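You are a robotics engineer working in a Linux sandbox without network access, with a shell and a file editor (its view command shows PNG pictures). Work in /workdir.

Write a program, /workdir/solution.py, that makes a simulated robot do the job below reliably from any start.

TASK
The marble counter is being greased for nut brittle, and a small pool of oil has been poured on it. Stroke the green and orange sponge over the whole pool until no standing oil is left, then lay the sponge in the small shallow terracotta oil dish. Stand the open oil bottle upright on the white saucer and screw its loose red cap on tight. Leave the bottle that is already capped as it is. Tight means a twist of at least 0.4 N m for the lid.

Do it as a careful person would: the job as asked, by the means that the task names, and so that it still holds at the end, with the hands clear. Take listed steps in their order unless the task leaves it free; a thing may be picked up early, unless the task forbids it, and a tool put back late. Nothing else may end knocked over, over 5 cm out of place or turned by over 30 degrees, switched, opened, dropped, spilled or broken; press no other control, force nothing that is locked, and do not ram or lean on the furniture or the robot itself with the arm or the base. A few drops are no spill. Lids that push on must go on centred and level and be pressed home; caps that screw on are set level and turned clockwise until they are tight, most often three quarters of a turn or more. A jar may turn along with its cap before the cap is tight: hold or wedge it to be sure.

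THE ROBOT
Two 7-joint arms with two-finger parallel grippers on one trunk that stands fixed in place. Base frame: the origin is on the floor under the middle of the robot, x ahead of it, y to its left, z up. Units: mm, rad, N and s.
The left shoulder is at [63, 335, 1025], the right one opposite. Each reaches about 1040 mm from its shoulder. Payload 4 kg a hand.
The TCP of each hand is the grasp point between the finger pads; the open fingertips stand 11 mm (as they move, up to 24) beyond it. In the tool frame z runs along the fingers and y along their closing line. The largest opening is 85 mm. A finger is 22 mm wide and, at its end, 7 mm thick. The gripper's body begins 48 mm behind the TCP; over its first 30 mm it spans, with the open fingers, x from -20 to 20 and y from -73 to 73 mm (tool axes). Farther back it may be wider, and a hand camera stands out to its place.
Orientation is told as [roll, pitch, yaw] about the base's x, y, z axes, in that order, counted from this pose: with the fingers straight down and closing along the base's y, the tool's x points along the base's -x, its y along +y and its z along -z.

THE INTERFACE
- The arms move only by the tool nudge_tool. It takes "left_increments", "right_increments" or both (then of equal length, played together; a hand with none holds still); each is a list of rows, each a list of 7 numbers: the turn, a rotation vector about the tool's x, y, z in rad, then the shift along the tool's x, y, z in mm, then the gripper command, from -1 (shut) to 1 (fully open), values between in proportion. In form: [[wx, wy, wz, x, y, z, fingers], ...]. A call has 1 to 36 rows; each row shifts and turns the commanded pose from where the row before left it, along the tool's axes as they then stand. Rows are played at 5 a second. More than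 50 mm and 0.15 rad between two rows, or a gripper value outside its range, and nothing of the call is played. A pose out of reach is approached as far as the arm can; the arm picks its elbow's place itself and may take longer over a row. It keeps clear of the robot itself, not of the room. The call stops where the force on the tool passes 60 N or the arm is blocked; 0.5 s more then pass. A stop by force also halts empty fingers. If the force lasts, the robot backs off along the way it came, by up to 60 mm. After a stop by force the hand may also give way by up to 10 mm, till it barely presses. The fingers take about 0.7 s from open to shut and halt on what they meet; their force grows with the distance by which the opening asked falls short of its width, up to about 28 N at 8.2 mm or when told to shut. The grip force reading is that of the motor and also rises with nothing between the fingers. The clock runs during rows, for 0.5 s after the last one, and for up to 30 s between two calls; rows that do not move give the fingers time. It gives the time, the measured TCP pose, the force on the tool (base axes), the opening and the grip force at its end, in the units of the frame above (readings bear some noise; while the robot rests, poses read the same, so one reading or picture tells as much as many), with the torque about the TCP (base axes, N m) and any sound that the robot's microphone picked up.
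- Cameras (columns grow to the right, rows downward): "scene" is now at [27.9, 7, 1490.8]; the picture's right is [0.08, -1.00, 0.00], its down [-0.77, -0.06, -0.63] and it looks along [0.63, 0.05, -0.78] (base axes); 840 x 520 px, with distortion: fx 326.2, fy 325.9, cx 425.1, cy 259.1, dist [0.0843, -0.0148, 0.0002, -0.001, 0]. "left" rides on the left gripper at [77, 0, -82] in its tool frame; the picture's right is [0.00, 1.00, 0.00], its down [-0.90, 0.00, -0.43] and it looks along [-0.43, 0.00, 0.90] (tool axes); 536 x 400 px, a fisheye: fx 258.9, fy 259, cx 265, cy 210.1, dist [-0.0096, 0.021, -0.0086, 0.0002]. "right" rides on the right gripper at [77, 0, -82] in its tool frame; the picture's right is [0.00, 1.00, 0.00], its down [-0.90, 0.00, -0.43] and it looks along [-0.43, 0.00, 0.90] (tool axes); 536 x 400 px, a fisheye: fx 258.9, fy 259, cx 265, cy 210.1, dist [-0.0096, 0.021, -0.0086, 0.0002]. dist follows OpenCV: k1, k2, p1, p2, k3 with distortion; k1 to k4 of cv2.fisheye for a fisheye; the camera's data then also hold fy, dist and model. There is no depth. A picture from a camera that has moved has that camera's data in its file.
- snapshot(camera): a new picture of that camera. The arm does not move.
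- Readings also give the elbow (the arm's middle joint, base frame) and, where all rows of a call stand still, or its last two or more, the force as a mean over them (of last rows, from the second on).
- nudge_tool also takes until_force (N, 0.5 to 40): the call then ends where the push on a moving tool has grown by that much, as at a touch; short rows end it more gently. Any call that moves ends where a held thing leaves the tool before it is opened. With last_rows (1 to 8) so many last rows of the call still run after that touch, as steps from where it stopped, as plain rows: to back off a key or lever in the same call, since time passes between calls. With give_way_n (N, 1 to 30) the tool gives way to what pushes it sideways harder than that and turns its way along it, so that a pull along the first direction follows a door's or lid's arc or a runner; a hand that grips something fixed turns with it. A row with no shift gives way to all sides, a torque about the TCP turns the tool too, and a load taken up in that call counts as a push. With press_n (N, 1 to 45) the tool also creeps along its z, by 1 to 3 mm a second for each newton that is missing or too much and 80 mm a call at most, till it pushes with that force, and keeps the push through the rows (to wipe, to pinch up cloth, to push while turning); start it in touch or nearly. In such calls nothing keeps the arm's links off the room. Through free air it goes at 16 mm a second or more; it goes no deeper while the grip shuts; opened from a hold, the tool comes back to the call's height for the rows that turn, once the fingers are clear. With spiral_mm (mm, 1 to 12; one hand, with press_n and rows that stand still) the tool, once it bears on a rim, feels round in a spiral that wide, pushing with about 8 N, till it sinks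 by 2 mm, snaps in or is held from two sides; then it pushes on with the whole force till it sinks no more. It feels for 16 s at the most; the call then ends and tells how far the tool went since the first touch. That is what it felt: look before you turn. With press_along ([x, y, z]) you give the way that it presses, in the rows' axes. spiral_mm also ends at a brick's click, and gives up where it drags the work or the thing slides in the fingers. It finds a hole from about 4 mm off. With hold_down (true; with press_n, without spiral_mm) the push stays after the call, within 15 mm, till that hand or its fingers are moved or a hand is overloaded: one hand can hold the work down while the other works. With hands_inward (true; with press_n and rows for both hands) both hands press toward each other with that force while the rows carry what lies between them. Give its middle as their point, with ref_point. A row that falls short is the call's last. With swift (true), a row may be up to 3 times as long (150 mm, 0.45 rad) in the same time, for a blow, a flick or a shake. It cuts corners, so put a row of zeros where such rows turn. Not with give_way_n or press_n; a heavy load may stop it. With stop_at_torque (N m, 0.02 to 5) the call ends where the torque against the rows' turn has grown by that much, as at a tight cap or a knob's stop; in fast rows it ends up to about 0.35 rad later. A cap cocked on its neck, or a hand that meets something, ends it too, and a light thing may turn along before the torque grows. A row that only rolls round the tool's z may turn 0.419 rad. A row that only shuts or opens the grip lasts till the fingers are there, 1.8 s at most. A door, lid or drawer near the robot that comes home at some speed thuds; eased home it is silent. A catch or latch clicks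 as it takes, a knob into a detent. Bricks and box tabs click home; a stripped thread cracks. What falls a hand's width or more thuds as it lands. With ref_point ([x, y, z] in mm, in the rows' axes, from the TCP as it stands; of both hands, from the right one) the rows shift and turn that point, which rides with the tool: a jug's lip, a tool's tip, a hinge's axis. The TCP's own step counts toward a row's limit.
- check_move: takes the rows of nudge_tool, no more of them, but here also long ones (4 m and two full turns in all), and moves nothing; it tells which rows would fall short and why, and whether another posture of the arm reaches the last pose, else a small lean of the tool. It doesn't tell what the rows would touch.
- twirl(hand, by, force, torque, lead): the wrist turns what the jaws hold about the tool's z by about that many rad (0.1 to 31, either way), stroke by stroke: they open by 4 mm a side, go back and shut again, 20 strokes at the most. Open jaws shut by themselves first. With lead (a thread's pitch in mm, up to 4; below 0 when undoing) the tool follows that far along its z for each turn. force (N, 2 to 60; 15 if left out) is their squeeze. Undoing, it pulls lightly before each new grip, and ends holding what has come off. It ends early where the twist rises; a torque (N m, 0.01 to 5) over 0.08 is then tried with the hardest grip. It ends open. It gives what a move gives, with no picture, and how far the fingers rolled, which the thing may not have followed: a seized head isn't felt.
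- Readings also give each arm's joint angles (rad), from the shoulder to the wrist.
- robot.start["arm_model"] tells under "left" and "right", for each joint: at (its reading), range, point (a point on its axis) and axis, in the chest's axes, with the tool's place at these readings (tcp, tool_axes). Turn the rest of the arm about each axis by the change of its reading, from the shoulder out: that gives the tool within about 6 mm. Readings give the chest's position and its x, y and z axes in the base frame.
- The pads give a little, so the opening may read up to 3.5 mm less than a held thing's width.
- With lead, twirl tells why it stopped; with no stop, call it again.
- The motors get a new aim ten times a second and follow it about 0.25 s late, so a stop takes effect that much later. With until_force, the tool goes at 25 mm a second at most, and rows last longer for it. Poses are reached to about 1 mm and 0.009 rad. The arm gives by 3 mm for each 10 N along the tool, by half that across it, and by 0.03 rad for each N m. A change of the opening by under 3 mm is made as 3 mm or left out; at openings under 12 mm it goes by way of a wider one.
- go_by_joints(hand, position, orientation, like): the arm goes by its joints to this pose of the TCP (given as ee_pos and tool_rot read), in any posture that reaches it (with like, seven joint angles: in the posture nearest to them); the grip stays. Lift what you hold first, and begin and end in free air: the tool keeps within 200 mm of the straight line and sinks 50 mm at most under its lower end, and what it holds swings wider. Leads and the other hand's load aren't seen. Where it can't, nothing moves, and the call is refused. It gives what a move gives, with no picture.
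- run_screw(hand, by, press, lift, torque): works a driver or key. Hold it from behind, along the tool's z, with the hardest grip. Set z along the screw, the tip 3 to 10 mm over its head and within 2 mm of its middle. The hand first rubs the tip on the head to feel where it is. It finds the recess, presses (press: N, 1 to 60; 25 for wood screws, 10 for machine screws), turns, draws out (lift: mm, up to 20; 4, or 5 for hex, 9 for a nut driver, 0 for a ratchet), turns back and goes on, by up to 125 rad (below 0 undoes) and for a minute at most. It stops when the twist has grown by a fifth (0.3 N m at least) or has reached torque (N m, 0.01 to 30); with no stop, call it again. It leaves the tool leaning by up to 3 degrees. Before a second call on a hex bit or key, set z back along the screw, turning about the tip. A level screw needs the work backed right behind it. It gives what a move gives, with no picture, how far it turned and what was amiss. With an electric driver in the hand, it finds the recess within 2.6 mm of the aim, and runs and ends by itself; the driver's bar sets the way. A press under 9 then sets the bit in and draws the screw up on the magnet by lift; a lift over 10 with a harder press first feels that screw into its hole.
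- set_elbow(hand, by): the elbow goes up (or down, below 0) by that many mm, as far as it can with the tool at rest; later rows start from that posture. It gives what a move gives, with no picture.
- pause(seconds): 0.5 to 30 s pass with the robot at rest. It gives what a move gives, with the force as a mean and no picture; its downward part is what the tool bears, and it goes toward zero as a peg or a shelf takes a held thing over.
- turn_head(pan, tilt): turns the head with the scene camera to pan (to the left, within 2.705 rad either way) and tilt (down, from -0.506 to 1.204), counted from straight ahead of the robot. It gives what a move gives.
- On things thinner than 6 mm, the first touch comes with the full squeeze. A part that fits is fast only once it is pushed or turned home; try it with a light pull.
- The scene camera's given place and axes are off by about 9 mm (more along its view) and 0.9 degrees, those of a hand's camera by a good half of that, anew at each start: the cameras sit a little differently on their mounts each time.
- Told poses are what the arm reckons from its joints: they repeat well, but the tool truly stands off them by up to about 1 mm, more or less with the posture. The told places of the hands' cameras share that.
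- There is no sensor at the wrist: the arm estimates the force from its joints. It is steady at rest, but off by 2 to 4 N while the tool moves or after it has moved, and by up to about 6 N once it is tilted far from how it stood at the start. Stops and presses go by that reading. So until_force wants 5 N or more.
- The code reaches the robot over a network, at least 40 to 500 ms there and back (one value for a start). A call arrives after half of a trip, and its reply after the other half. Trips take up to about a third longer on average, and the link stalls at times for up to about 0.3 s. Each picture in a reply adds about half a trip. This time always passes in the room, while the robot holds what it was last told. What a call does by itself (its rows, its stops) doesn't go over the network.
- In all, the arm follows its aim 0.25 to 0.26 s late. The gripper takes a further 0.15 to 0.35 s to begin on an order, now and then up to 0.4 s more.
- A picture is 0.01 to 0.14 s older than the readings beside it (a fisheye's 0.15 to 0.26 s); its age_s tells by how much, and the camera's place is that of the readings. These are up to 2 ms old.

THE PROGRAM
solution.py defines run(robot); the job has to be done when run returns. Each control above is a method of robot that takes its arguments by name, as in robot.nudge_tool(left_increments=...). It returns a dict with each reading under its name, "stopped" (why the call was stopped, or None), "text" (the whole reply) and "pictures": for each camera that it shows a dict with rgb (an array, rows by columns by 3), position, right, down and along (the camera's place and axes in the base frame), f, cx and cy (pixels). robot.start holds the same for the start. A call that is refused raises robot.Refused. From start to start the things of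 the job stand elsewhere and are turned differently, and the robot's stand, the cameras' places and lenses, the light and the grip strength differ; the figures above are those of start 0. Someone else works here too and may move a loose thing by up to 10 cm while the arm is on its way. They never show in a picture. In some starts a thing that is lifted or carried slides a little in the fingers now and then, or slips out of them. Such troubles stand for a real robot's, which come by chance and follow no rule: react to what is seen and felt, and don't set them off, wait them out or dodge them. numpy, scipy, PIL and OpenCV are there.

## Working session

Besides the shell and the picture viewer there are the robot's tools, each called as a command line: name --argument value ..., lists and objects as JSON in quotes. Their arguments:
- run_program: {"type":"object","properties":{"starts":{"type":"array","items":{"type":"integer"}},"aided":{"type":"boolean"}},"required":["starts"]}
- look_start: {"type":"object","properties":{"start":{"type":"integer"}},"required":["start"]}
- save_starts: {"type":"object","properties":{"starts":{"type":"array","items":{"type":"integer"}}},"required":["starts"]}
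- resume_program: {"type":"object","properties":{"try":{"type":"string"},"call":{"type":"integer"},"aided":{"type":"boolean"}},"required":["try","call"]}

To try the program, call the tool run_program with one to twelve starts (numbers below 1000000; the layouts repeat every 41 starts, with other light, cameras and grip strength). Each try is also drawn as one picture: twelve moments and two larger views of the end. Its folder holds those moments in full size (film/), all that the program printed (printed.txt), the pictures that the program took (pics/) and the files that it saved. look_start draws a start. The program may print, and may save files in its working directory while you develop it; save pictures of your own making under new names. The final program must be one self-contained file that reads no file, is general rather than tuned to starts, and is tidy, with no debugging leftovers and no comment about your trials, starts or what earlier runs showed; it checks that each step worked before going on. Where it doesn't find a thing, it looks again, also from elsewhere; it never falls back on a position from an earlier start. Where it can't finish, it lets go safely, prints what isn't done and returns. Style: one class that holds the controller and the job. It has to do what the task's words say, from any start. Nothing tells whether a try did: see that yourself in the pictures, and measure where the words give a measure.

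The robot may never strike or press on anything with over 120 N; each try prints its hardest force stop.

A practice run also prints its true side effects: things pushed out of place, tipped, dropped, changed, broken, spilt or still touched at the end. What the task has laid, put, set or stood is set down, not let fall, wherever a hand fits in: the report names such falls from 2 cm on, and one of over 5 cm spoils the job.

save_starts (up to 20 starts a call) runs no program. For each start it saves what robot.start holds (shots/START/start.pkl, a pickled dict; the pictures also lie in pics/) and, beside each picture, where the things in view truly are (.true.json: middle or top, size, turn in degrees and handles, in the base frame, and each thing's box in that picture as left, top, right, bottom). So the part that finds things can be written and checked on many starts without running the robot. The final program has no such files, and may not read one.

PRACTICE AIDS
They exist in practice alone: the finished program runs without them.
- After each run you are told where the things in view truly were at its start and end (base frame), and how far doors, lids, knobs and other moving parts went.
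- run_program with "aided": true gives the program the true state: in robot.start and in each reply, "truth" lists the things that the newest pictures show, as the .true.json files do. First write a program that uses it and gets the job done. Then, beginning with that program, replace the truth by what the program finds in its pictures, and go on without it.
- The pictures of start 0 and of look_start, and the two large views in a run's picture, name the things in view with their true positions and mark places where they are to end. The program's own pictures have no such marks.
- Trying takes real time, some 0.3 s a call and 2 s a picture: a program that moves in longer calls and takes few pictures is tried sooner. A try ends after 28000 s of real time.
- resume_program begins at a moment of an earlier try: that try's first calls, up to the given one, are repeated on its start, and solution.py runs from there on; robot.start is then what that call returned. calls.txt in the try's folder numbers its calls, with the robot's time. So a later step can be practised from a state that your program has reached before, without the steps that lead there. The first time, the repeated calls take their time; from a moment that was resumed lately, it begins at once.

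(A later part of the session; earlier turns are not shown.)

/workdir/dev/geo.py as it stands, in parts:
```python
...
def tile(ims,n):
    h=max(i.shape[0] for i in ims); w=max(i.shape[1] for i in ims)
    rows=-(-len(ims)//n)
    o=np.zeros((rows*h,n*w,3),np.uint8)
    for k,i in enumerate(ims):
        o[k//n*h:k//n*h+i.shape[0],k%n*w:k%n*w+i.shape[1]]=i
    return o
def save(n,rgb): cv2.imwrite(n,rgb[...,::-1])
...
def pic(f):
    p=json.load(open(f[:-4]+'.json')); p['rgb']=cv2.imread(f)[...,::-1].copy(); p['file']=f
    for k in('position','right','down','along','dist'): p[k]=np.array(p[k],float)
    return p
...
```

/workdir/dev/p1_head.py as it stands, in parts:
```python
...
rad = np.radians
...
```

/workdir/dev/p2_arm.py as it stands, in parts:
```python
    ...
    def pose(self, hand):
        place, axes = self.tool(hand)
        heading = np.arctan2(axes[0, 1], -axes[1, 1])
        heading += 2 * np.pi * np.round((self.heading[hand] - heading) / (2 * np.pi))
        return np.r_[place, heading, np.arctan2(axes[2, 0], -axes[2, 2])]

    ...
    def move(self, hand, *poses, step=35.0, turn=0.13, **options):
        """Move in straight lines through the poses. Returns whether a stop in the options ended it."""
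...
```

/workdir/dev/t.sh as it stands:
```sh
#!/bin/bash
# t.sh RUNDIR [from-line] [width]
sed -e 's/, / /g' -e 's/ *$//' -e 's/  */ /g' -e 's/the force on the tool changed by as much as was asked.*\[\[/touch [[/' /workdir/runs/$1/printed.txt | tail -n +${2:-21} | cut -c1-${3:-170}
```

```bash
cd /workdir/dev; for i in 1 2 3; do echo "=== $i"; ./t.sh 016_start$i 36 190 | grep -v "sponge ahead" | head -95; done
```

```text
=== 1
[81 t146] stopped: row 9 (left hand): touch [[1.3 1.3 2.8]]
[81 t146] put_down sponge True [0.6 0.2 0.9]
[82 t148] grip left 85.0 -> 85.1 F 0.1 [596.5 -4.5 984.5]
[85 t151] plan bottle left [ 830.5 12.9 1112. ] [-30. 51.] 155
[86 t156] grip left 54.0 -> 54.3 F 0.0 [ 578.7 -2. 1083.3]
[89 t162] find bottle ['l'] [829.5 11.4] err [-0.5 -0.6] score [1.09]
[92 t164] find bottle ['l'] [829.9 10.9] err [-0.1 -1.1] score [1.12]
[95 t169] grip left 0.0 -> 26.2 F 33.6 [ 829.9 11.1 1112.1]
[96 t170] INHAND bottle [-64.8 -0.3 51.7 0. ] at [830.0 12.0 1041.0]
[101 t184] find saucer ['r'] [ 285.8 -146.1] err [-1.2 -1.1] score [0.68]
[104 t188] stopped: row 10 (left hand): touch [[1.3 0.9 -0.9]]
[104 t188] put_down bottle True [-0. 0.2 0.9]
[105 t190] grip left 54.0 -> 54.3 F 0.1 [ 285.8 -146. 1117.9]
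[108 t194] find bottle ['l'] [ 285. -144.7] err [-0. -0.7] score [1.12]
[110 t200] plan bottle left [ 285. -144.7 1001. ] [-140. 80.] 119
[111 t202] grip left 85.0 -> 85.1 F 0.0 [ 329.1 400.1 1241.4]
[115 t209] find bottle ['r'] [ 284.8 -142.3] err [-0.2 1.7] score [0.8]
[118 t213] find bottle ['r'] [ 284.7 -141.8] err [-0.3 2.2] score [0.78]
[121 t216] grip left 0 -> 65.4 F 33.6 [ 285.6 -142.1 1000.8]
[121 t216] plan cap right [ 618.6 -148.2 956. ] [0. 0.] 187
[122 t218] grip right 58.0 -> 58.5 F 0.0 [ 265.3 -218.7 1236.9]
[125 t223] find cap ['r'] [ 617.7 -149.6] err [-2.3 0.4] score [0.91]
[128 t225] find cap ['r'] [ 618. -149.5] err [-2. 0.5] score [0.92]
[131 t229] grip right 0.0 -> 31.5 F 33.8 [ 618. -150.3 956.2]
[132 t230] INHAND cap [ 2.2 0.6 17.7 0. ] at [620.0 -151.0 951.0]
[133 t238] INHAND cap [ 1.4 0.5 13.4 0. ] at [269.0 -170.0 1168.0]
[135 t239] lid [269.0 -170.0 1168.0] vlid [737.0 36.0 1123.0] bottle [284.0 -143.0 1034.0] 0 pose [ 268. -171.2 1181.1]
[135 t239] find bottle ['r'] [ 283. -144.7] err [-1. -1.7] score [1.1]
[136 t241] INHAND cap [ 1.9 0.5 10.4 0. ] at [284.0 -143.0 1152.0]
[139 t245] put_down cap False [-0. -0. -7.5]
While screwing the cap on: the neck isn't under the cap.
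[142 t255] stopped: row 10 (right hand): touch [[2.2 -1.2 1.6]]
[142 t255] put_down cap True [-0.6 0. -2.5]
[143 t257] TRUTH lid [619.0 -151.0 944.0] -> [624.0 -153.0 938.0] tilt 0 held [None None]
[143 t257] grip right 58.0 -> 58.1 F 0.1 [ 617.4 -150.2 953.7]
[145 t261] grip left 85.0 -> 85.1 F 0.0 [ 285.6 -142.1 1000.7]
[148 t271] plan bottle left [ 283. -144.7 1001. ] [-140. 80.] 119
[149 t272] grip left 85.0 -> 85.1 F 0.1 [ 331.3 399.2 1241.2]
[153 t280] find bottle ['r'] [ 283.9 -140.6] err [-0.1 2.4] score [0.8]
[156 t283] find bottle ['r'] [ 284.1 -140.4] err [0.1 2.6] score [0.8]
[159 t287] grip left 0 -> 65.4 F 33.7 [ 284.1 -140.5 1000.7]
[159 t287] plan cap right [ 618. -149.5 956. ] [0. 0.] 187
[160 t288] grip right 58.0 -> 58.1 F 0.1 [ 263.1 -218.3 1236.8]
[163 t293] find cap ['r'] [ 621.8 -153.1] err [-2.2 -0.1] score [0.91]
[166 t296] find cap ['r'] [ 622.2 -152.8] err [-1.8 0.2] score [0.92]
[169 t300] grip right 0.0 -> 31.2 F 34.2 [ 622.4 -152.5 956.7]
[170 t301] INHAND cap [ 1.5 0.4 19. 0. ] at [624.0 -153.0 950.0]
[171 t308] INHAND cap [ 1.1 0.6 10.4 1. ] at [267.0 -170.0 1170.0]
[173 t309] lid [267.0 -170.0 1170.0] vlid [737.0 36.0 1123.0] bottle [282.0 -142.0 1034.0] 0 pose [ 265.9 -170.7 1180. ]
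[173 t309] find bottle ['r'] [ 281.1 -143.5] err [-0.9 -1.5] score [1.1]
[177 t315] INHAND cap [1.3 0.4 7.7 1. ] at [283.0 -143.0 1134.0]
[177 t315] put_down cap False [ 0.9 -0.4 -7.3]
While screwing the cap on: the neck isn't under the cap.
[180 t326] stopped: row 10 (right hand): touch [[0.4 -1.6 0.1]]
[180 t326] put_down cap True [-0.5 0.7 -3.6]
[181 t328] TRUTH lid [624.0 -152.0 947.0] -> [628.0 -152.0 938.0] tilt 0 held [None None]
[181 t328] grip right 58.0 -> 57.8 F 0.1 [ 621.9 -151.8 953.2]
[183 t332] grip left 85.0 -> 85.1 F 0.0 [ 284.1 -140.5 1000.7]
[186 t342] plan bottle left [ 281.1 -143.5 1001. ] [-140. 80.] 119
[187 t343] grip left 85.0 -> 85.1 F 0.1 [ 330.5 399.9 1241.3]
[191 t350] find bottle ['r'] [ 282.2 -138.8] err [0.2 3.2] score [0.79]
[194 t353] find bottle ['r'] [ 282.1 -138.9] err [0.1 3.1] score [0.8]
[197 t357] grip left 0 -> 65.7 F 33.7 [ 282.6 -138.1 1001. ]
[197 t357] plan cap right [ 622.2 -152.8 956. ] [0. 0.] 187
[198 t359] grip right 58.0 -> 58.1 F 0.0 [ 261.1 -218. 1237. ]
[201 t363] find cap ['r'] [ 625.8 -152.2] err [-2.2 -0.2] score [0.9]
[204 t365] find cap ['r'] [ 625.7 -152.1] err [-2.3 -0.1] score [0.91]
[207 t369] grip right 0.0 -> 31.2 F 34.0 [ 625.9 -151.5 956.4]
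[208 t370] INHAND cap [ 2.1 -0.1 18.3 0. ] at [628.0 -152.0 950.0]
[211 t380] lid [265.0 -166.0 1164.0] vlid [737.0 36.0 1123.0] bottle [280.0 -141.0 1034.0] 0 pose [ 263.8 -167.7 1179.9]
[211 t380] find bottle ['r'] [ 278.7 -141.9] err [-1.3 -0.9] score [1.05]
[213 t383] INHAND cap [ 2. 0.2 15.8 1. ] at [280.0 -140.0 1147.0]
[215 t386] stopped: row 9 (right hand): touch [[0.4 -2.2 1.1]]
[215 t386] put_down cap True [-0.4 0. -1.7]
[216 t388] pressed [ 278.5 -141.9 1147.3] [60.1 -0. ] [-0.5 -3.0 6.6]
[217 t389] twist [0.09 -0.02] [ 278.5 -141.8 1147.3] hd 1.05 F [0.1 -1.7 4.7] [-1.4 -1.7 0.2]
[219 t394] grip right 46 -> 46.0 F 0.1 [ 277.9 -140.8 1146.7]
[223 t400] grip right 0 -> 31.2 F 34.3 [ 278.3 -142. 1147.1]
[224 t401] twist [-0.02 0.12] [ 278.3 -142. 1147.1] hd 1.57 F [3.8 -0.8 0.5] [-3.6 -1.7 1.4]
[226 t410] grip right 46 -> 46.0 F 0.1 [ 278.6 -141.4 1147.2]
[228 t415] grip right 0 -> 31.2 F 33.5 [ 278.9 -141.6 1147.2]
[229 t416] twist [0.0 0.16] [ 278.9 -141.6 1147.2] hd 1.57 F [2.3 -0.7 0.2] [-1.8 -2.1 1.8]
[231 t424] grip right 46 -> 46.0 F 0.1 [ 278.2 -142. 1147.1]
[235 t430] grip right 0 -> 31.5 F 34.1 [ 279. -141.6 1147.4]
[236 t432] twist [-0.01 -0.09] [ 279. -141.6 1147.4] hd 1.57 F [1.2 1.0 1.0] [-2.7 -1.6 1.1]
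[237 t433] stopped: row 4 (right hand): the torque grew by the amount asked; the commanded pose is now the measured one [[1.5 -0.7 -0.5]]
[238 t434] twist [-0.23 -0.36] [ 278.9 -141.6 1147.3] hd 1.38 F [1.6 -0.6 -0.7] [-2.6 -2.2 0.9]
[240 t436] twist [0.49 0.31] [ 278.7 -141.1 1147.3] hd 1.32 F [1.3 0.2 0.3] [-2.2 -0.7 0.8]
[242 t439] twist [0.61 0.51] [ 279. -141.4 1147.3] hd 1.25 F [-0.3 -0.5 -0.1] [-1.4 -2.5 1.1]
[244 t441] twist [0.69 0.63] [ 278.9 -141. 1147.2] hd 1.17 F [-0.4 -0.4 1.2] [-1.6 -2.2 1.1]
[245 t443] grip right 58.0 -> 58.5 F 0.0 [ 278.9 -141.1 1147.2]
[247 t446] grip left 85.0 -> 85.1 F 0.0 [ 282.1 -138.1 1001.3]
[250 t449] lid [279.0 -141.0 1129.0] vlid [737.0 36.0 1123.0] bottle [279.0 -141.0 1034.0] 0 pose [ 278.6 -141.2 1192. ]
[250 t449] find bottle ['r'] [ 278.5 -139.9] err [-0.5 1.1] score [0.97]
The job is done.
=== 2
[74 t145] grip left 85.0 -> 85.1 F 0.1 [551.5 77. 985.2]
[77 t149] plan bottle left [ 895.1 113.4 1112. ] [-35. 51.] 149
[78 t154] grip left 54.0 -> 54.4 F 0.1 [ 545. 70.5 1084.5]
[81 t160] find bottle ['l'] [895.8 113.3] err [-0.2 -0.7] score [1.04]
[84 t164] find bottle ['l'] [895.7 113.1] err [-0.3 -0.9] score [1.06]
[87 t169] grip left 0.0 -> 25.9 F 28.6 [ 895.7 113.7 1112.9]
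[88 t170] INHAND bottle [-64.8 0.2 53.5 0. ] at [896.0 112.0 1040.0]
[89 t179] INHAND bottle [-69.2 0.2 55.5 1. ] at [437.0 2.0 1082.0]
[93 t185] find saucer ['r'] [381.7 -46.6] err [-1.3 -1.6] score [0.73]
[96 t190] stopped: row 8 (left hand): touch [[1.0 2.0 -1.3]]
[96 t190] put_down bottle True [ 0.1 -0.5 5.5]
[97 t192] grip left 54.0 -> 53.6 F 0.1 [ 381.9 -47. 1122.5]
[100 t196] find bottle ['l'] [381.5 -48.1] err [-0.5 -0.1] score [1.06]
[102 t202] plan bottle right [ 381.5 -48.1 1001. ] [100. 80.] 141
[103 t204] grip right 85.0 -> 85.1 F 0.0 [ 330.1 -398.9 1239.2]
[107 t212] find bottle ['l'] [381.6 -47.7] err [-0.4 0.3] score [1.05]
[110 t215] find bottle ['l'] [381.4 -47.8] err [-0.6 0.2] score [1.08]
[113 t221] grip right 0 -> 66.8 F 28.6 [ 381.9 -48.9 1001.3]
[113 t221] plan cap left [663.6 -47.3 958.3] [-30. 15.] 154
[114 t223] grip left 58.0 -> 57.6 F 0.1 [ 371.6 71.5 1192.9]
[117 t228] find cap ['l'] [668.9 -50.4] err [-1.1 -0.4] score [0.93]
[120 t231] find cap ['l'] [667.9 -49.7] err [-2.1 0.3] score [0.92]
[123 t236] grip left 0.0 -> 31.7 F 28.7 [664.8 -47.7 958.6]
[124 t237] INHAND cap [ 0.3 0.5 21.2 0. ] at [669.0 -51.0 950.0]
[127 t245] lid [360.0 -23.0 1162.0] vlid [787.0 136.0 1123.0] bottle [382.0 -48.0 1034.0] 0 pose [ 356.1 -18.5 1182.3]
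[127 t245] find bottle ['l'] None err None score [0.1]
While screwing the cap on: the bottle's neck doesn't show.
[130 t256] stopped: row 10 (left hand): touch [[0.7 2.5 0.7]]
[130 t256] put_down cap True [ 0.1 -0.5 -0.1]
[131 t257] grip left 58.0 -> 58.3 F 0.0 [664.9 -48.2 958.6]
[133 t262] grip right 85.0 -> 85.1 F 0.0 [ 381.9 -48.9 1001.3]
[136 t273] plan bottle right [ 381.4 -47.8 1001. ] [100. 80.] 141
[137 t274] grip right 85.0 -> 85.1 F 0.0 [ 329.3 -399.9 1239.8]
[141 t282] find bottle ['l'] [381.6 -48.4] err [-0.4 -0.4] score [1.04]
[144 t285] find bottle ['l'] [381.5 -48.4] err [-0.5 -0.4] score [1.08]
[147 t290] grip right 0 -> 66.8 F 28.3 [ 382. -49. 1000.8]
[147 t290] plan cap left [664.1 -47.5 958.3] [-30. 15.] 154
[148 t292] grip left 58.0 -> 58.3 F 0.1 [ 371.8 72.1 1194.5]
[151 t296] find cap ['l'] [668.8 -51.5] err [-1.2 -0.5] score [0.93]
[154 t300] find cap ['l'] [668.1 -51.3] err [-1.9 -0.3] score [0.92]
[157 t304] grip left 0.0 -> 31.7 F 29.0 [664.1 -48.9 958.5]
[161 t313] lid [360.0 -23.0 1162.0] vlid [787.0 136.0 1123.0] bottle [382.0 -48.0 1034.0] 0 pose [ 356. -17.9 1182.2]
[161 t313] find bottle ['l'] None err None score [0.11]
While screwing the cap on: the bottle's neck doesn't show.
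[164 t324] stopped: row 9 (left hand): touch [[0.7 1.7 2.8]]
[164 t324] put_down cap True [-0.3 -0.5 0. ]
[165 t326] grip left 58.0 -> 58.3 F 0.0 [663.9 -49.5 958.5]
[167 t330] grip right 85.0 -> 85.1 F 0.0 [ 382. -49.1 1000.9]
[170 t342] plan bottle right [ 381.5 -48.4 1001. ] [100. 80.] 141
[171 t343] grip right 85.0 -> 85.1 F 0.0 [ 330.9 -398.8 1240. ]
[175 t351] find bottle ['l'] [381.1 -48. ] err [-0.9 0. ] score [1.05]
[178 t355] find bottle ['l'] [381.1 -48.1] err [-0.9 -0.1] score [1.08]
[181 t360] grip right 0 -> 66.8 F 29.1 [ 381. -48.5 1001.4]
[181 t360] plan cap left [664.3 -49.1 958.3] [-30. 15.] 154
[182 t361] grip left 58.0 -> 58.3 F 0.1 [ 371.3 71.5 1194. ]
[185 t366] find cap ['l'] [668.4 -53.3] err [-1.6 -0.3] score [0.92]
[188 t369] find cap ['l'] [667.4 -52.7] err [-2.6 0.3] score [0.92]
[191 t374] grip left 0.0 -> 31.7 F 28.9 [663.4 -51.3 958.6]
[195 t382] lid [360.0 -21.0 1162.0] vlid [787.0 136.0 1123.0] bottle [381.0 -48.0 1034.0] 0 pose [ 355.9 -16. 1182.7]
[195 t382] find bottle ['l'] None err None score [0.11]
While screwing the cap on: the bottle's neck doesn't show.
Traceback (most recent call last):
 File "solution.py" line 1062 in run
 step()
 ~~~~^^
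 File "solution.py" line 1003 in cap_bottle
 self.set_cap(hand)
 ~~~~~~~~~~~~^^^^^^
 File "solution.py" line 1101 in set_cap
 super().set_cap(hand); self.log('pressed' self.pose(hand)[:3] np.degrees(self.pose(hand)[3:]) self.state[hand + '_ft_force'])
 ~~~~~~~~~~~~~~~^^^^^^
 File "solution.py" line 985 in set_cap
 self.check(shift is not None "the bottle's neck doesn't show")
 ~~~~~~~~~~^^^^^^^^^^^^^^^^^^^^^^^^^^^^^^^^^^^^^^^^^^^^^^^^^^^^^
 File "solution.py" line 71 in check
 raise RuntimeError(trouble)
RuntimeError: the bottle's neck doesn't show

During handling of the above exception another exception occurred:

Traceback (most recent call last):
 File "solution.py" line 1172 in run
 Dbg(robot).run()
 ~~~~~~~~~~~~~~^^
 File "solution.py" line 1066 in run
 self.recover()
 ~~~~~~~~~~~~^^
 File "solution.py" line 1097 in recover
 if self.troubles > 2: raise Abort('troubles')
 ^^^^^^^^^^^^^^^^^^^^^^^
<run_path>.Abort: troubles

=== 3
[73 t149] TRUTH polishing pad [571.0 58.0 964.0] -> [571.0 57.0 968.0] tilt None held [None None]
[73 t149] grip right 85.0 -> 85.1 F 0.2 [570.2 55.9 980.6]
[76 t153] plan bottle right [ 776.6 -16.6 1112. ] [ 5. 66.] 185
[77 t159] grip right 54.0 -> 54.0 F 0.0 [ 558.4 42.9 1076.7]
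[80 t165] find bottle ['r'] [775. -16.3] err [1. 0.7] score [1.05]
[83 t168] find bottle ['r'] [774.9 -16.5] err [0.9 0.5] score [1.08]
[86 t174] grip right 0.0 -> 26.3 F 32.0 [ 774.3 -16.1 1112.2]
[87 t176] INHAND bottle [-75.4 0.3 34. 0. ] at [775.0 -17.0 1041.0]
[88 t183] INHAND bottle [-80.1 -0.1 34.4 1. ] at [386.0 -109.0 1059.0]
[91 t187] find saucer ['l'] [ 386.3 -104.5] err [1.3 4.5] score [0.55]
[93 t192] stopped: row 8 (right hand): touch [[-0.5 3.1 2.4]]
[93 t192] put_down bottle True [0.3 0.3 4.5]
[94 t194] grip right 54.0 -> 54.0 F 0.0 [ 386.6 -104.3 1121.4]
[97 t198] find bottle ['r'] [ 386.6 -102.4] err [0.6 1.6] score [0.87]
[99 t205] plan bottle right [ 386.6 -102.4 1001. ] [90. 80.] 143
[100 t207] grip right 85.0 -> 85.1 F 0.1 [ 330.9 -399.9 1239.1]
[104 t215] find bottle ['l'] [ 387.1 -104.3] err [ 1.1 -0.3] score [1.12]
[107 t219] find bottle ['l'] [ 387.2 -104.3] err [ 1.2 -0.3] score [1.13]
[110 t224] grip right 0 -> 67.0 F 32.7 [ 387.6 -104.5 1001.7]
[110 t224] plan cap left [716.6 -94.3 959. ] [-30. 24.] 133
[111 t226] grip left 58.0 -> 58.5 F 0.1 [ 375.6 18.1 1193.5]
[114 t231] find cap ['l'] [721.3 -99.8] err [1.3 0.2] score [0.96]
[117 t234] find cap ['l'] [720.2 -99.8] err [0.2 0.2] score [0.97]
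[120 t240] grip left 0.0 -> 31.4 F 33.0 [714.2 -97. 959.2]
[121 t241] INHAND cap [-2.9 0.1 21.2 0. ] at [719.0 -100.0 951.0]
[124 t249] lid [370.0 -74.0 1164.0] vlid [837.0 86.0 1123.0] bottle [388.0 -104.0 1034.0] 0 pose [ 366.7 -67.9 1184.8]
[124 t249] find bottle ['l'] None err None score [0.33]
While screwing the cap on: the bottle's neck doesn't show.
[127 t261] stopped: row 8 (left hand): touch [[0.0 0.1 0.6]]
[127 t261] put_down cap True [ 0.1 0.8 -0.2]
[128 t262] grip left 58.0 -> 58.5 F 0.2 [714.3 -96.2 959. ]
[130 t267] grip right 85.0 -> 85.1 F 0.1 [ 387.5 -104.5 1001.7]
[133 t278] plan bottle right [ 387.2 -104.3 1001. ] [90. 80.] 144
[134 t280] grip right 85.0 -> 85.1 F 0.1 [ 329.6 -399.7 1240.1]
[138 t290] find bottle ['l'] [ 388.4 -103.4] err [0.4 0.6] score [1.12]
[141 t293] find bottle ['l'] [ 388.5 -103.6] err [0.5 0.4] score [1.15]
[144 t299] grip right 0 -> 67.0 F 32.9 [ 388.6 -103.8 1000.3]
[144 t299] plan cap left [713.5 -96. 959.1] [-30. 27.] 134
[145 t301] grip left 58.0 -> 58.5 F 0.1 [ 376.1 15.3 1195.7]
[148 t306] find cap ['l'] [721.1 -99.4] err [1.1 0.6] score [0.96]
[151 t311] find cap ['l'] [720. -99.4] err [0. 0.6] score [0.97]
[154 t316] grip left 0.0 -> 31.4 F 32.4 [713.1 -95.8 959.1]
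[158 t326] lid [364.0 -75.0 1164.0] vlid [837.0 86.0 1123.0] bottle [389.0 -104.0 1034.0] 0 pose [ 360.3 -69.5 1184.1]
[158 t326] find bottle ['l'] None err None score [0.34]
While screwing the cap on: the bottle's neck doesn't show.
[161 t337] stopped: row 9 (left hand): touch [[1.6 0.9 2.1]]
[161 t337] put_down cap True [-0.3 -0.1 -0.5]
[162 t340] grip left 58.0 -> 58.5 F 0.1 [712.8 -95.9 958.6]
[164 t344] grip right 85.0 -> 85.1 F 0.1 [ 388.6 -103.8 1000.3]
[167 t355] plan bottle left [ 388.5 -103.6 1001. ] [-90. 80.] 118
[168 t357] grip left 85.0 -> 85.1 F 0.0 [ 327.6 398.1 1240.2]
[172 t366] find bottle ['r'] [ 389.1 -101.8] err [0.1 2.2] score [0.83]
[175 t370] find bottle ['r'] [ 389.2 -101.7] err [0.2 2.3] score [0.87]
[178 t376] grip left 0 -> 67.0 F 32.6 [ 389.1 -101.5 1001.2]
[178 t376] plan cap right [ 715.7 -100.1 958.3] [10. 15.] 157
[179 t378] grip right 58.0 -> 58.1 F 0.0 [ 378.6 -223.8 1193.1]
[182 t386] find cap ['r'] [718.4 -98.8] err [0.4 0.2] score [0.95]
[185 t390] find cap ['r'] [717.7 -99. ] err [-0.3 0. ] score [0.94]
[188 t395] grip right 0.0 -> 31.1 F 32.8 [713.6 -99. 959.3]
[192 t405] lid [402.0 -133.0 1161.0] vlid [837.0 86.0 1123.0] bottle [389.0 -104.0 1034.0] 0 pose [ 403.1 -137.2 1182.7]
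[192 t405] find bottle ['r'] None err None score [0.35]
While screwing the cap on: the bottle's neck doesn't show.
Traceback (most recent call last):
 File "solution.py" line 1062 in run
 step()
 ~~~~^^
 File "solution.py" line 1003 in cap_bottle
 self.set_cap(hand)
 ~~~~~~~~~~~~^^^^^^
 File "solution.py" line 1101 in set_cap
 super().set_cap(hand); self.log('pressed' self.pose(hand)[:3] np.degrees(self.pose(hand)[3:]) self.state[hand + '_ft_force'])
 ~~~~~~~~~~~~~~~^^^^^^
 File "solution.py" line 985 in set_cap
 self.check(shift is not None "the bottle's neck doesn't show")
 ~~~~~~~~~~^^^^^^^^^^^^^^^^^^^^^^^^^^^^^^^^^^^^^^^^^^^^^^^^^^^^^
 File "solution.py" line 71 in check
 raise RuntimeError(trouble)
RuntimeError: the bottle's neck doesn't show

During handling of the above exception another exception occurred:

Traceback (most recent call last):
 File "solution.py" line 1172 in run
 Dbg(robot).run()
 ~~~~~~~~~~~~~~^^
 File "solution.py" line 1066 in run
 self.recover()
 ~~~~~~~~~~~~^^
 File "solution.py" line 1097 in recover
 if self.troubles > 2: raise Abort('troubles')
 ^^^^^^^^^^^^^^^^^^^^^^^
<run_path>.Abort: troubles
```

```bash
cd /workdir/dev; cat > t.sh <<'E'
#!/bin/bash
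# t.sh RUNDIR [from-line] [width]
sed -e 's/, / /g' -e 's/ *$//' -e 's/  */ /g' -e 's/the force on the tool changed by as much as was asked.*\[\[/touch [[/' -e 's/the torque grew by.*\[\[/torque [[/' /workdir/runs/$1/printed.txt | sed '/^Traceback/,$ {/Error\|Abort/!d}' | tail -n +${2:-21} | grep -v "grip .* 85.0 -> 85\|^$" | cut -c1-${3:-170}
E
echo == 4;  ./t.sh 016_start4 36 | grep -v "sponge ahead"| head -50; echo == 5; ./t.sh 016_start5 1 | head -70; echo == 6; ./t.sh 016_start6 36 | grep -v "sponge ahead" | head -32;  for i in 1 2 3; do ./t.sh 016_start$i 1 | head -42 | grep -n "While\|SEARCH\|TRUTH\|INHAND\|None err None\|oil cells\|calib"; done
```

```text
== 4
[77 t141] plan bottle left [ 939.1 53.2 1112. ] [-15. 63.] 150
[79 t150] grip left 54.0 -> 54.5 F 0.1 [ 331.5 400.4 1238.4]
[82 t156] find bottle ['l'] [939.6 52.2] err [ 1.6 -0.8] score [1.06]
[85 t159] find bottle ['l'] [939.6 52.1] err [ 1.6 -0.9] score [1.05]
[88 t164] grip left 0.0 -> 26.4 F 27.5 [ 939.4 52.2 1112.1]
[89 t165] INHAND bottle [-75.2 -0.2 36.4 1. ] at [938.0 52.0 1041.0]
[94 t180] find saucer ['r'] [ 365.3 -146.7] err [ 0.3 -1.7] score [0.69]
[97 t185] stopped: row 10 (left hand): touch [[-1.3 0.4 -0.9]]
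[97 t185] put_down bottle True [-0.4 -0.4 0.1]
[98 t187] grip left 54.0 -> 54.5 F 0.1 [ 365.9 -146.8 1116.9]
[101 t191] find bottle ['l'] [ 364.4 -147.1] err [ 0.4 -1.1] score [1.19]
While standing the bottle on the saucer: the left hand fell short of its aim.
[105 t202] plan bottle right [ 364.4 -147.1 1117. ] [80. 66.] 187
[106 t208] grip right 54.0 -> 54.5 F 0.2 [ 330.3 -399.4 1240.3]
[109 t211] find bottle ['r'] [ 364.2 -145.6] err [0.2 0.4] score [0.91]
[112 t215] find bottle ['r'] [ 364.1 -145.5] err [0.1 0.5] score [1.0]
[115 t219] grip right 0.0 -> 25.5 F 27.7 [ 364.3 -145.7 1116.9]
[116 t221] INHAND bottle [-75.9 -0.2 33.5 0. ] at [364.0 -146.0 1046.0]
[120 t228] find saucer ['l'] [ 365.1 -143.7] err [0.1 1.3] score [0.76]
[122 t232] stopped: row 10 (right hand): touch [[2.2 -0.2 0.6]]
[122 t232] put_down bottle True [-0.2 0.2 -0.1]
[123 t234] grip right 54.0 -> 53.9 F 0.1 [ 364.9 -144.5 1117. ]
[126 t237] find bottle ['r'] [ 365.5 -143.2] err [0.5 0.8] score [0.94]
While standing the bottle on the saucer: the left hand fell short of its aim.
[128 t244] plan bottle right [ 365.5 -143.2 1117. ] [80. 66.] 187
[129 t250] grip right 54.0 -> 53.9 F 0.0 [ 330.6 -399.9 1241.2]
[132 t253] find bottle ['r'] [ 365.1 -143.2] err [0.1 0.8] score [0.89]
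[135 t256] find bottle ['r'] [ 365.1 -143.4] err [0.1 0.6] score [1.0]
[138 t261] grip right 0.0 -> 25.5 F 27.5 [ 365.3 -143.5 1116.6]
[139 t263] INHAND bottle [-87.2 -1.1 37.9 0. ] at [364.0 -144.0 1034.0]
[143 t270] find saucer ['l'] [ 363.6 -134.5] err [-1.4 10.5] score [0.63]
[145 t273] stopped: row 5 (right hand): touch [[2.6 -1.4 0.8]]
[145 t273] put_down bottle False [-0.3 0.6 12.2]
While standing the bottle on the saucer: the saucer isn't under the bottle.
 raise RuntimeError(trouble)
RuntimeError: the saucer isn't under the bottle
 if self.troubles > 2: raise Abort('troubles')
<run_path>.Abort: troubles
== 5
[5 t11] find pool ['s'] [345. 14.] err None score [0.91]
[5 t11] find sponge ['s'] [ 513.7 -119.7 0.1] err [-9.3 3.3] score [4.01]
[5 t11] find dish ['s'] [555.4 1.5] err [-12.6 -0.5] score [1.05]
[5 t11] find saucer ['s'] [ 342.6 -130.4] err [-5.4 5.6] score [1.21]
[5 t11] find cap ['s'] [ 609.2 -145.7] err [-10.8 4.3] score [0.83]
[13 t24] find bottle ['l' 'r'] [857.2 49.3] err [-4.8 0.3] score [0.69 0.13]
[13 t24] find capped bottle ['l' 'r'] [733.8 34.2] err [-3.2 -1.8] score [0.79 0.72]
[13 t24] find mortar ['l' 'r'] [ 824.4 -120.7] err [-0.6 -5.7] score [0.55 0.78]
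[25 t44] calib left True [-3.1 -1.6 -0.3 -0.1 -0.2 -1.6]
[38 t68] calib right True [-4.4 -1.6 -1.2 -0. 0.1 -1.7]
[39 t72] find pool 8 [347.2 11.1] err None score [0.96 0.97 0.97 0.98 0.98 0.99 0.97 0.95]
[39 t72] find sponge 8 [ 524.2 -122.9 0.1] err [1.2 0.1] score [4.76]
[39 t72] find dish 8 [566.3 3.3] err [-1.7 1.3] score [1.07 1.11 0.92 0.27 1.05 1.13 0.98 0.12]
[39 t72] find saucer 8 [ 350.4 -137.2] err [ 2.4 -1.2] score [1.1 1.33 0.92 0.79 0.7 1.21 1.26 0.31]
[39 t72] find cap 8 [ 622.4 -145. ] err [2.4 5. ] score [0.87 0.88 0.9 0.0 0.77 0.14 0.0 0.0]
[39 t72] find bottle ['l' 'r'] [860.8 52.1] err [-1.2 3.1] score [0.67 0.47]
[39 t72] find capped bottle ['l' 'r'] [735.1 38.7] err [-1.9 2.7] score [0.97 0.85]
[39 t72] find mortar ['l' 'r'] [ 828. -116.] err [ 3. -1.] score [0.56 0.82]
[39 t72] head [ 7.3 -5.5 -11.6 0.5 -2.6 -4. ] pestle [ 851.3 -203. -1.3]
[39 t72] plan sponge right [ 523.2 -123. 963. ] [6.2 5. ] 228
[43 t79] find sponge ['r'] [ 523.2 -124.3 0.1] err [ 0.2 -1.3] score [5.0]
[46 t82] find sponge ['r'] [ 523.5 -124.2 0.1] err [ 0.5 -1.2] score [5.04]
[49 t86] grip right 44.0 -> 46.0 F 6.3 [ 523.4 -123. 965.4]
[50 t87] INHAND sponge [-1.4 -0.3 23.4 0. ] at [523.0 -123.0 951.0]
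[52 t88] sponge ahead 2.0
[58 t109] sponge ahead 1.0
[60 t110] oil cells 0
[63 t115] sponge ahead 1.0
[65 t117] find dish ['r'] [567.5 1.2] err [-0.5 -0.8] score [1.02]
[68 t121] sponge ahead 2.0
[70 t122] sponge ahead 2.0
[73 t127] INHAND sponge [-1.1 -0.6 18.3 0. ] at [565.0 0.0 965.0]
[73 t127] stopped: row 10 (right hand): touch [[0.1 -1.1 2.1]]
[73 t127] put_down sponge True [-0.2 -0. -1.7]
[77 t132] plan bottle left [ 860.8 52.1 1112. ] [-15. 54.] 158
[79 t141] grip left 54.0 -> 54.5 F 0.0 [ 329.9 400.9 1237.8]
[82 t146] find bottle ['l'] [862.1 49. ] err [ 0.1 -0. ] score [1.05]
[85 t149] find bottle ['l'] [862. 48.5] err [-0. -0.5] score [1.06]
[88 t154] grip left 0.0 -> 26.5 F 31.0 [ 862. 49.3 1112.3]
[89 t155] INHAND bottle [-67.7 -0.2 49.3 0. ] at [862.0 49.0 1040.0]
[94 t169] find saucer ['r'] [ 347.7 -138.2] err [-0.3 -2.2] score [0.66]
[97 t174] stopped: row 10 (left hand): touch [[-1.6 1.6 2.6]]
[97 t174] put_down bottle True [ 1.1 -0.6 -0.2]
[98 t175] grip left 54.0 -> 54.5 F 0.0 [ 347.6 -138.8 1116.7]
[101 t179] find bottle ['l'] [ 348.7 -137.4] err [-0.3 0.6] score [1.17]
[103 t185] plan bottle left [ 348.7 -137.4 1001. ] [-130. 80.] 115
[105 t192] stopped: row 18 (left hand): the arm was blocked (upper arm on something outside); the commanded pose is now the measured one [[-0.9 3.0 1.9]]
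While screwing the cap on: the left hand was stopped: stopped in row 18 (left hand): the arm was blocked (upper arm on something outside); the commanded pose is now the m
[108 t199] plan bottle left [ 348.7 -137.4 1001. ] [-130. 80.] 115
[110 t206] stopped: row 18 (left hand): the arm was blocked; the commanded pose is now the measured one [[-2.1 2.2 1.6]]
While screwing the cap on: the left hand was stopped: stopped in row 18 (left hand): the arm was blocked; the commanded pose is now the measured one.
[113 t213] plan bottle left [ 348.7 -137.4 1001. ] [-130. 80.] 115
[115 t220] stopped: row 18 (left hand): the arm was blocked (upper arm on something outside); the commanded pose is now the measured one [[-0.5 3.1 2.0]]
While screwing the cap on: the left hand was stopped: stopped in row 18 (left hand): the arm was blocked (upper arm on something outside); the commanded pose is now the m
 raise RuntimeError(trouble)
RuntimeError: the left hand was stopped: stopped in row 18 (left hand): the arm was blocked (upper arm on something outside); the commanded pose is now the measured one
 if self.troubles > 2: raise Abort('troubles')
<run_path>.Abort: troubles
== 6
[76 t131] plan bottle right [ 743.9 109.9 1112. ] [20. 66.] 186
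[77 t136] grip right 54.0 -> 54.2 F 0.0 [ 567.7 101. 1071.6]
[80 t140] find bottle ['r'] [745.8 111.2] err [2.8 1.2] score [1.04]
[83 t143] find bottle ['r'] [745.3 111. ] err [2.3 1. ] score [1.12]
[86 t148] grip right 0.0 -> 26.1 F 30.8 [ 745.2 110.3 1111.9]
[87 t149] INHAND bottle [-76.8 -0.9 31.9 0. ] at [744.0 110.0 1041.0]
[91 t159] find saucer ['l'] [415. -43.2] err [-0. 1.8] score [0.69]
[93 t163] stopped: row 11 (right hand): touch [[-1.6 4.0 1.4]]
[93 t163] put_down bottle True [ 0.3 0.9 -0.4]
[94 t165] grip right 54.0 -> 54.2 F 0.0 [ 415.1 -43.1 1116.8]
[97 t169] find bottle ['r'] [414.4 -41.6] err [1.4 2.4] score [1.01]
[99 t175] plan bottle right [ 414.4 -41.6 1001. ] [90. 80.] 144
[104 t185] find bottle ['l'] [413. -44.7] err [-0. -0.7] score [1.1]
[107 t188] find bottle ['l'] [413.1 -44.7] err [ 0.1 -0.7] score [1.11]
[110 t193] grip right 0 -> 65.1 F 31.2 [ 413.4 -45.9 1001.1]
[110 t193] plan cap left [714.8 -45.6 959. ] [-30. 24.] 141
[111 t195] grip left 58.0 -> 58.5 F 0.0 [ 402.6 78.8 1193.2]
[114 t200] find cap ['l'] [719.5 -51.4] err [-0.5 -1.4] score [0.95]
[117 t203] find cap ['l'] [718.7 -51. ] err [-1.3 -1. ] score [0.96]
[120 t208] grip left 0.0 -> 31.6 F 30.8 [713. -47.8 958.5]
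[121 t209] INHAND cap [-1.5 -1.8 21.6 0. ] at [720.0 -50.0 950.0]
[124 t217] lid [390.0 -18.0 1162.0] vlid [837.0 136.0 1123.0] bottle [413.0 -44.0 1034.0] 0 pose [ 385. -13.3 1182.8]
[124 t217] find bottle ['l'] None err None score [0.21]
While screwing the cap on: the bottle's neck doesn't show.
[127 t227] stopped: row 9 (left hand): touch [[0.3 -0.9 0.5]]
[127 t227] put_down cap True [ 0.2 -1.6 0. ]
[128 t229] grip left 58.0 -> 58.5 F 0.0 [713.2 -49.4 958.5]
[133 t244] plan bottle right [ 413.1 -44.7 1001. ] [90. 80.] 144
[138 t253] find bottle ['l'] [413.1 -44.3] err [ 0.1 -0.3] score [1.08]
[141 t256] find bottle ['l'] [413.1 -44.3] err [ 0.1 -0.3] score [1.09]
[144 t261] grip right 0 -> 65.1 F 30.6 [ 413.2 -44.9 1000.8]
[144 t261] plan cap left [714.2 -48.4 958.6] [-30. 18.] 141
9:[25 t42] calib left True [-5.6 3.7 8.9 0.6 2. -0.4]
10:[38 t64] calib right True [ 2.5 -3.5 -14.5 -0.4 -1.1 2.2]
24:[50 t84] INHAND sponge [-1.4 -0.6 23.7 0. ] at [423.0 -108.0 952.0]
27:[60 t106] oil cells 65
29:[68 t127] oil cells 0
34:[81 t146] INHAND sponge [-0.6 -0. 19.9 0. ] at [599.0 -5.0 966.0]
42:[96 t170] INHAND bottle [-64.8 -0.3 51.7 0. ] at [830.0 12.0 1041.0]
9:[25 t48] calib left True [-5.3 1. 2.6 2. 0.2 -0.1]
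10:[38 t75] calib right True [-4.7 -4.5 -3.7 -1.3 -0.6 2.4]
24:[50 t98] INHAND sponge [ 0.4 -0.2 23.6 0. ] at [540.0 -41.0 952.0]
27:[60 t121] oil cells 0
32:[73 t143] INHAND sponge [ 0.8 -0.2 19.8 0. ] at [553.0 79.0 966.0]
40:[88 t170] INHAND bottle [-64.8 0.2 53.5 0. ] at [896.0 112.0 1040.0]
41:[89 t179] INHAND bottle [-69.2 0.2 55.5 1. ] at [437.0 2.0 1082.0]
9:[25 t50] calib left True [ 2.1 4.6 -8.2 -1.2 2.1 0.2]
10:[38 t79] calib right True [ -3.3 1.7 -10.8 -2.1 1.4 0.3]
24:[50 t104] INHAND sponge [-1.6 -0. 23. 0. ] at [617.0 -120.0 952.0]
27:[60 t128] oil cells 0
32:[72 t147] INHAND sponge [-0.5 -0.6 16.9 0. ] at [571.0 58.0 964.0]
35:[73 t149] TRUTH polishing pad [571.0 58.0 964.0] -> [571.0 57.0 968.0] tilt None held [None None]
41:[87 t176] INHAND bottle [-75.4 0.3 34. 0. ] at [775.0 -17.0 1041.0]
42:[88 t183] INHAND bottle [-80.1 -0.1 34.4 1. ] at [386.0 -109.0 1059.0]
```

```bash
cd /workdir/dev; ls ../runs/016_start5/film ../runs/016_start4/film; for i in 1 2 3 6; do ls ../runs/016_start$i/pics | grep png | tail -n +24 | head -14 | tr '\n' ' '; echo; done
```

```text
../runs/016_start4/film:
00_0s.png
01_17s.png
02_37s.png
03_53s.png
04_74s.png
05_94s.png
06_124s.png
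07_148s.png
08_174s.png
09_207s.png
10_244s.png
11_273s.png

../runs/016_start5/film:
00_0s.png
01_18s.png
02_30s.png
03_52s.png
04_72s.png
05_88s.png
06_102s.png
07_121s.png
08_146s.png
09_174s.png
10_193s.png
11_220s.png
096_left.png 099_left.png 107_left.png 112_left.png 115_left.png 126_right.png 134_left.png 142_right.png 145_right.png 153_right.png 156_right.png 164_right.png 185_right.png 188_right.png 
098_left.png 103_left.png 107_left.png 117_right.png 125_left.png 133_left.png 137_left.png 145_left.png 148_left.png 156_left.png 172_left.png 175_left.png 183_left.png 186_left.png 
098_right.png 103_right.png 106_right.png 116_left.png 123_right.png 131_left.png 135_left.png 143_left.png 146_left.png 154_left.png 170_left.png 174_left.png 181_left.png 185_left.png 
094_right.png 099_right.png 103_right.png 112_left.png 119_right.png 128_left.png 131_left.png 139_left.png 142_left.png 151_left.png 167_left.png 170_left.png 178_left.png 181_left.png 
```

View /workdir/runs/016_start5/film.png

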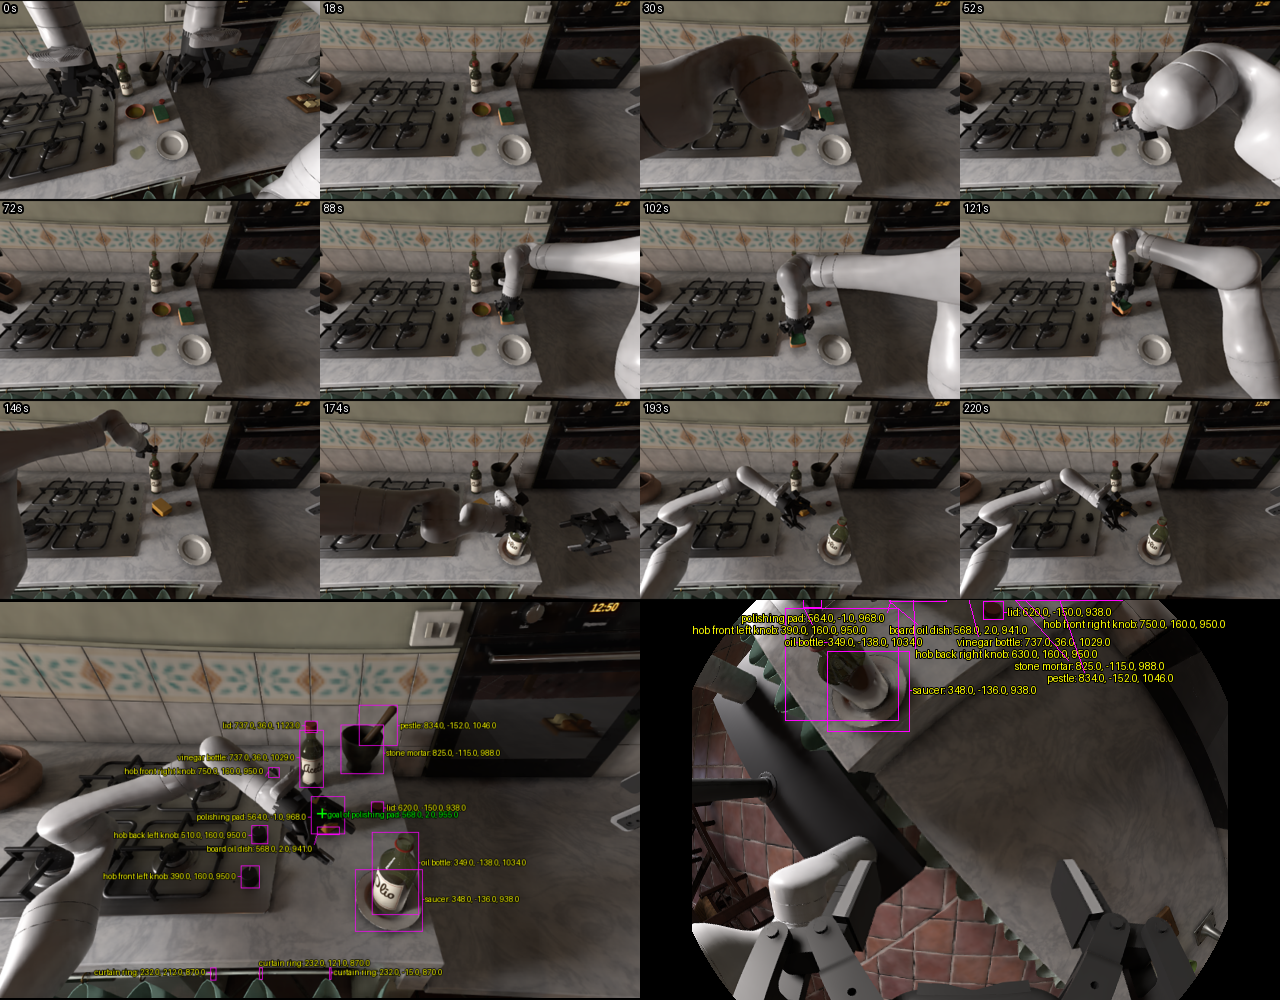

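```bash
cd /workdir/dev; python3 - <<'E'
from geo import *
ims=[cv2.imread(f'/workdir/runs/016_start4/film/{n}.png')[...,::-1] for n in('07_148s','08_174s','09_207s','10_244s')]
ims=[cv2.resize(i,(536,332)) for i in ims]
for r,n in(('1','164_right'),('2','156_left'),('3','154_left'),('6','151_left')):
    ims.append(pic(f'/workdir/runs/016_start{r}/pics/{n}.png')['rgb'])
save('/tmp/a.png',tile(ims,4))
E
```

```text
(no output)
```

View /tmp/a.png

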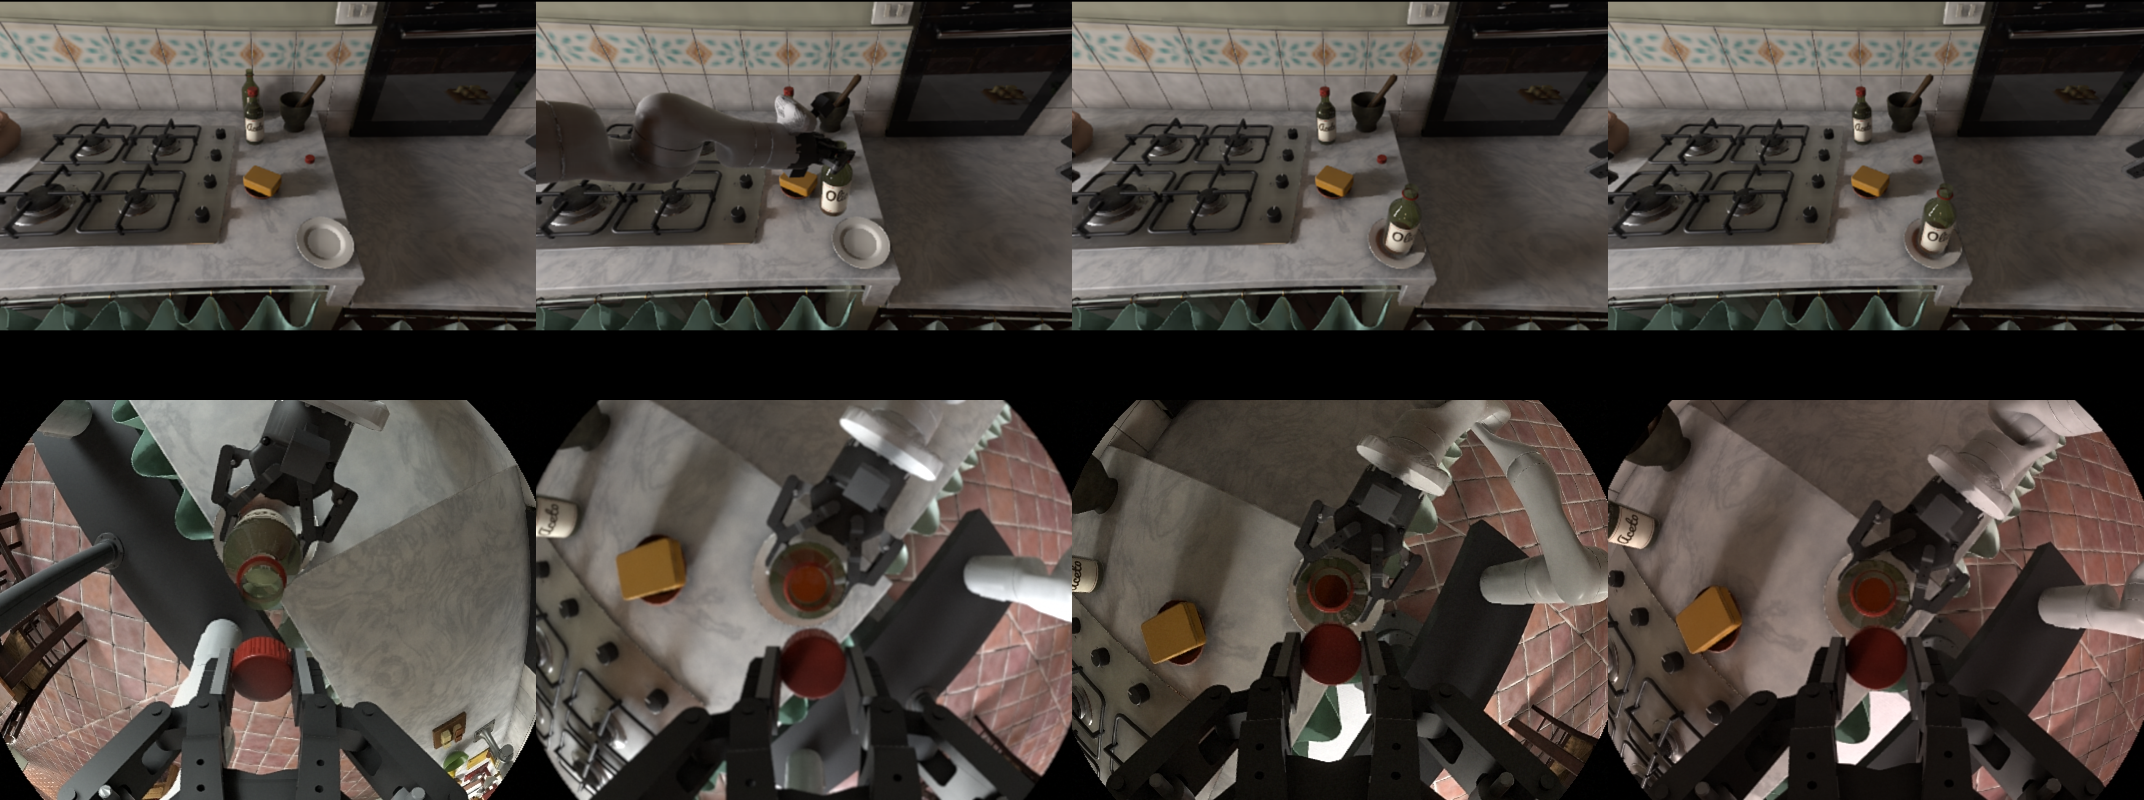

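```bash
cd /workdir/dev; cat > x1.py <<'E'


np.set_printoptions(precision=2, suppress=True, linewidth=220)
import pickle
class X(OilJob):
    rec = []
    def call(self, name, **k):
        r = super().call(name, **k)
        self.rec.append((name, k, {a: b for a, b in r.items() if a != 'pictures'}))
        return r
    def show(self, h, tag=''):
        p = self.pose(h); print(tag, 't%.0f' % self.state['time'], p[:3].round(), np.degrees(p[3:]).round(), 'q', np.array(self.state[h + '_joint angles']), 'elbow', np.round(self.state[h + '_elbow']), flush=True)
    def go(self, h, p, n=1):
        p = np.r_[p[:3], rad(p[3:])]
        for q in np.linspace(self.pose(h), p, n + 1)[1:]:
            try: self.move(h, q, step=40)
            except RuntimeError as e: print(e)
            self.show(h)
    def run(self):
        h = 'left'
        self.show(h)
        self.go(h, [330, 400, 1240, -50, 20])
        self.go(h, [412, -62, 1060, -130, 80], 4)
        r = self.call('set_elbow', hand=h, by=400); print(r['text'][:200]); self.show(h, 'up')
        self.go(h, [380, -62, 1060, -130, 80])
        self.go(h, [349, -40, 1060, -90, 80], 2)
        self.go(h, [330, 400, 1240, -50, 20], 2)
        self.go(h, [700, 200, 1250, -15, 63])
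        self.go(h, [800, 60, 1250, -15, 63])
        self.go(h, [365, -146, 1200, -55, 63], 2)
        self.go(h, [330, 400, 1240, -50, 20], 3)
        r = self.call('set_elbow', hand=h, by=400); print(r['text'][:200]); self.show(h, 'up')
        pickle.dump((self.robot.start['arm_model'], self.rec), open('rec.pkl', 'wb'))
def run(robot):
    X(robot).run()
E
sed -e '/^def run(robot):/,$d' p5_job.py > /tmp/p5.py; cat p1_head.py p2_arm.py p3_cam.py p4_find.py /tmp/p5.py x1.py > ../solution.py
```

```text
(no output)
```

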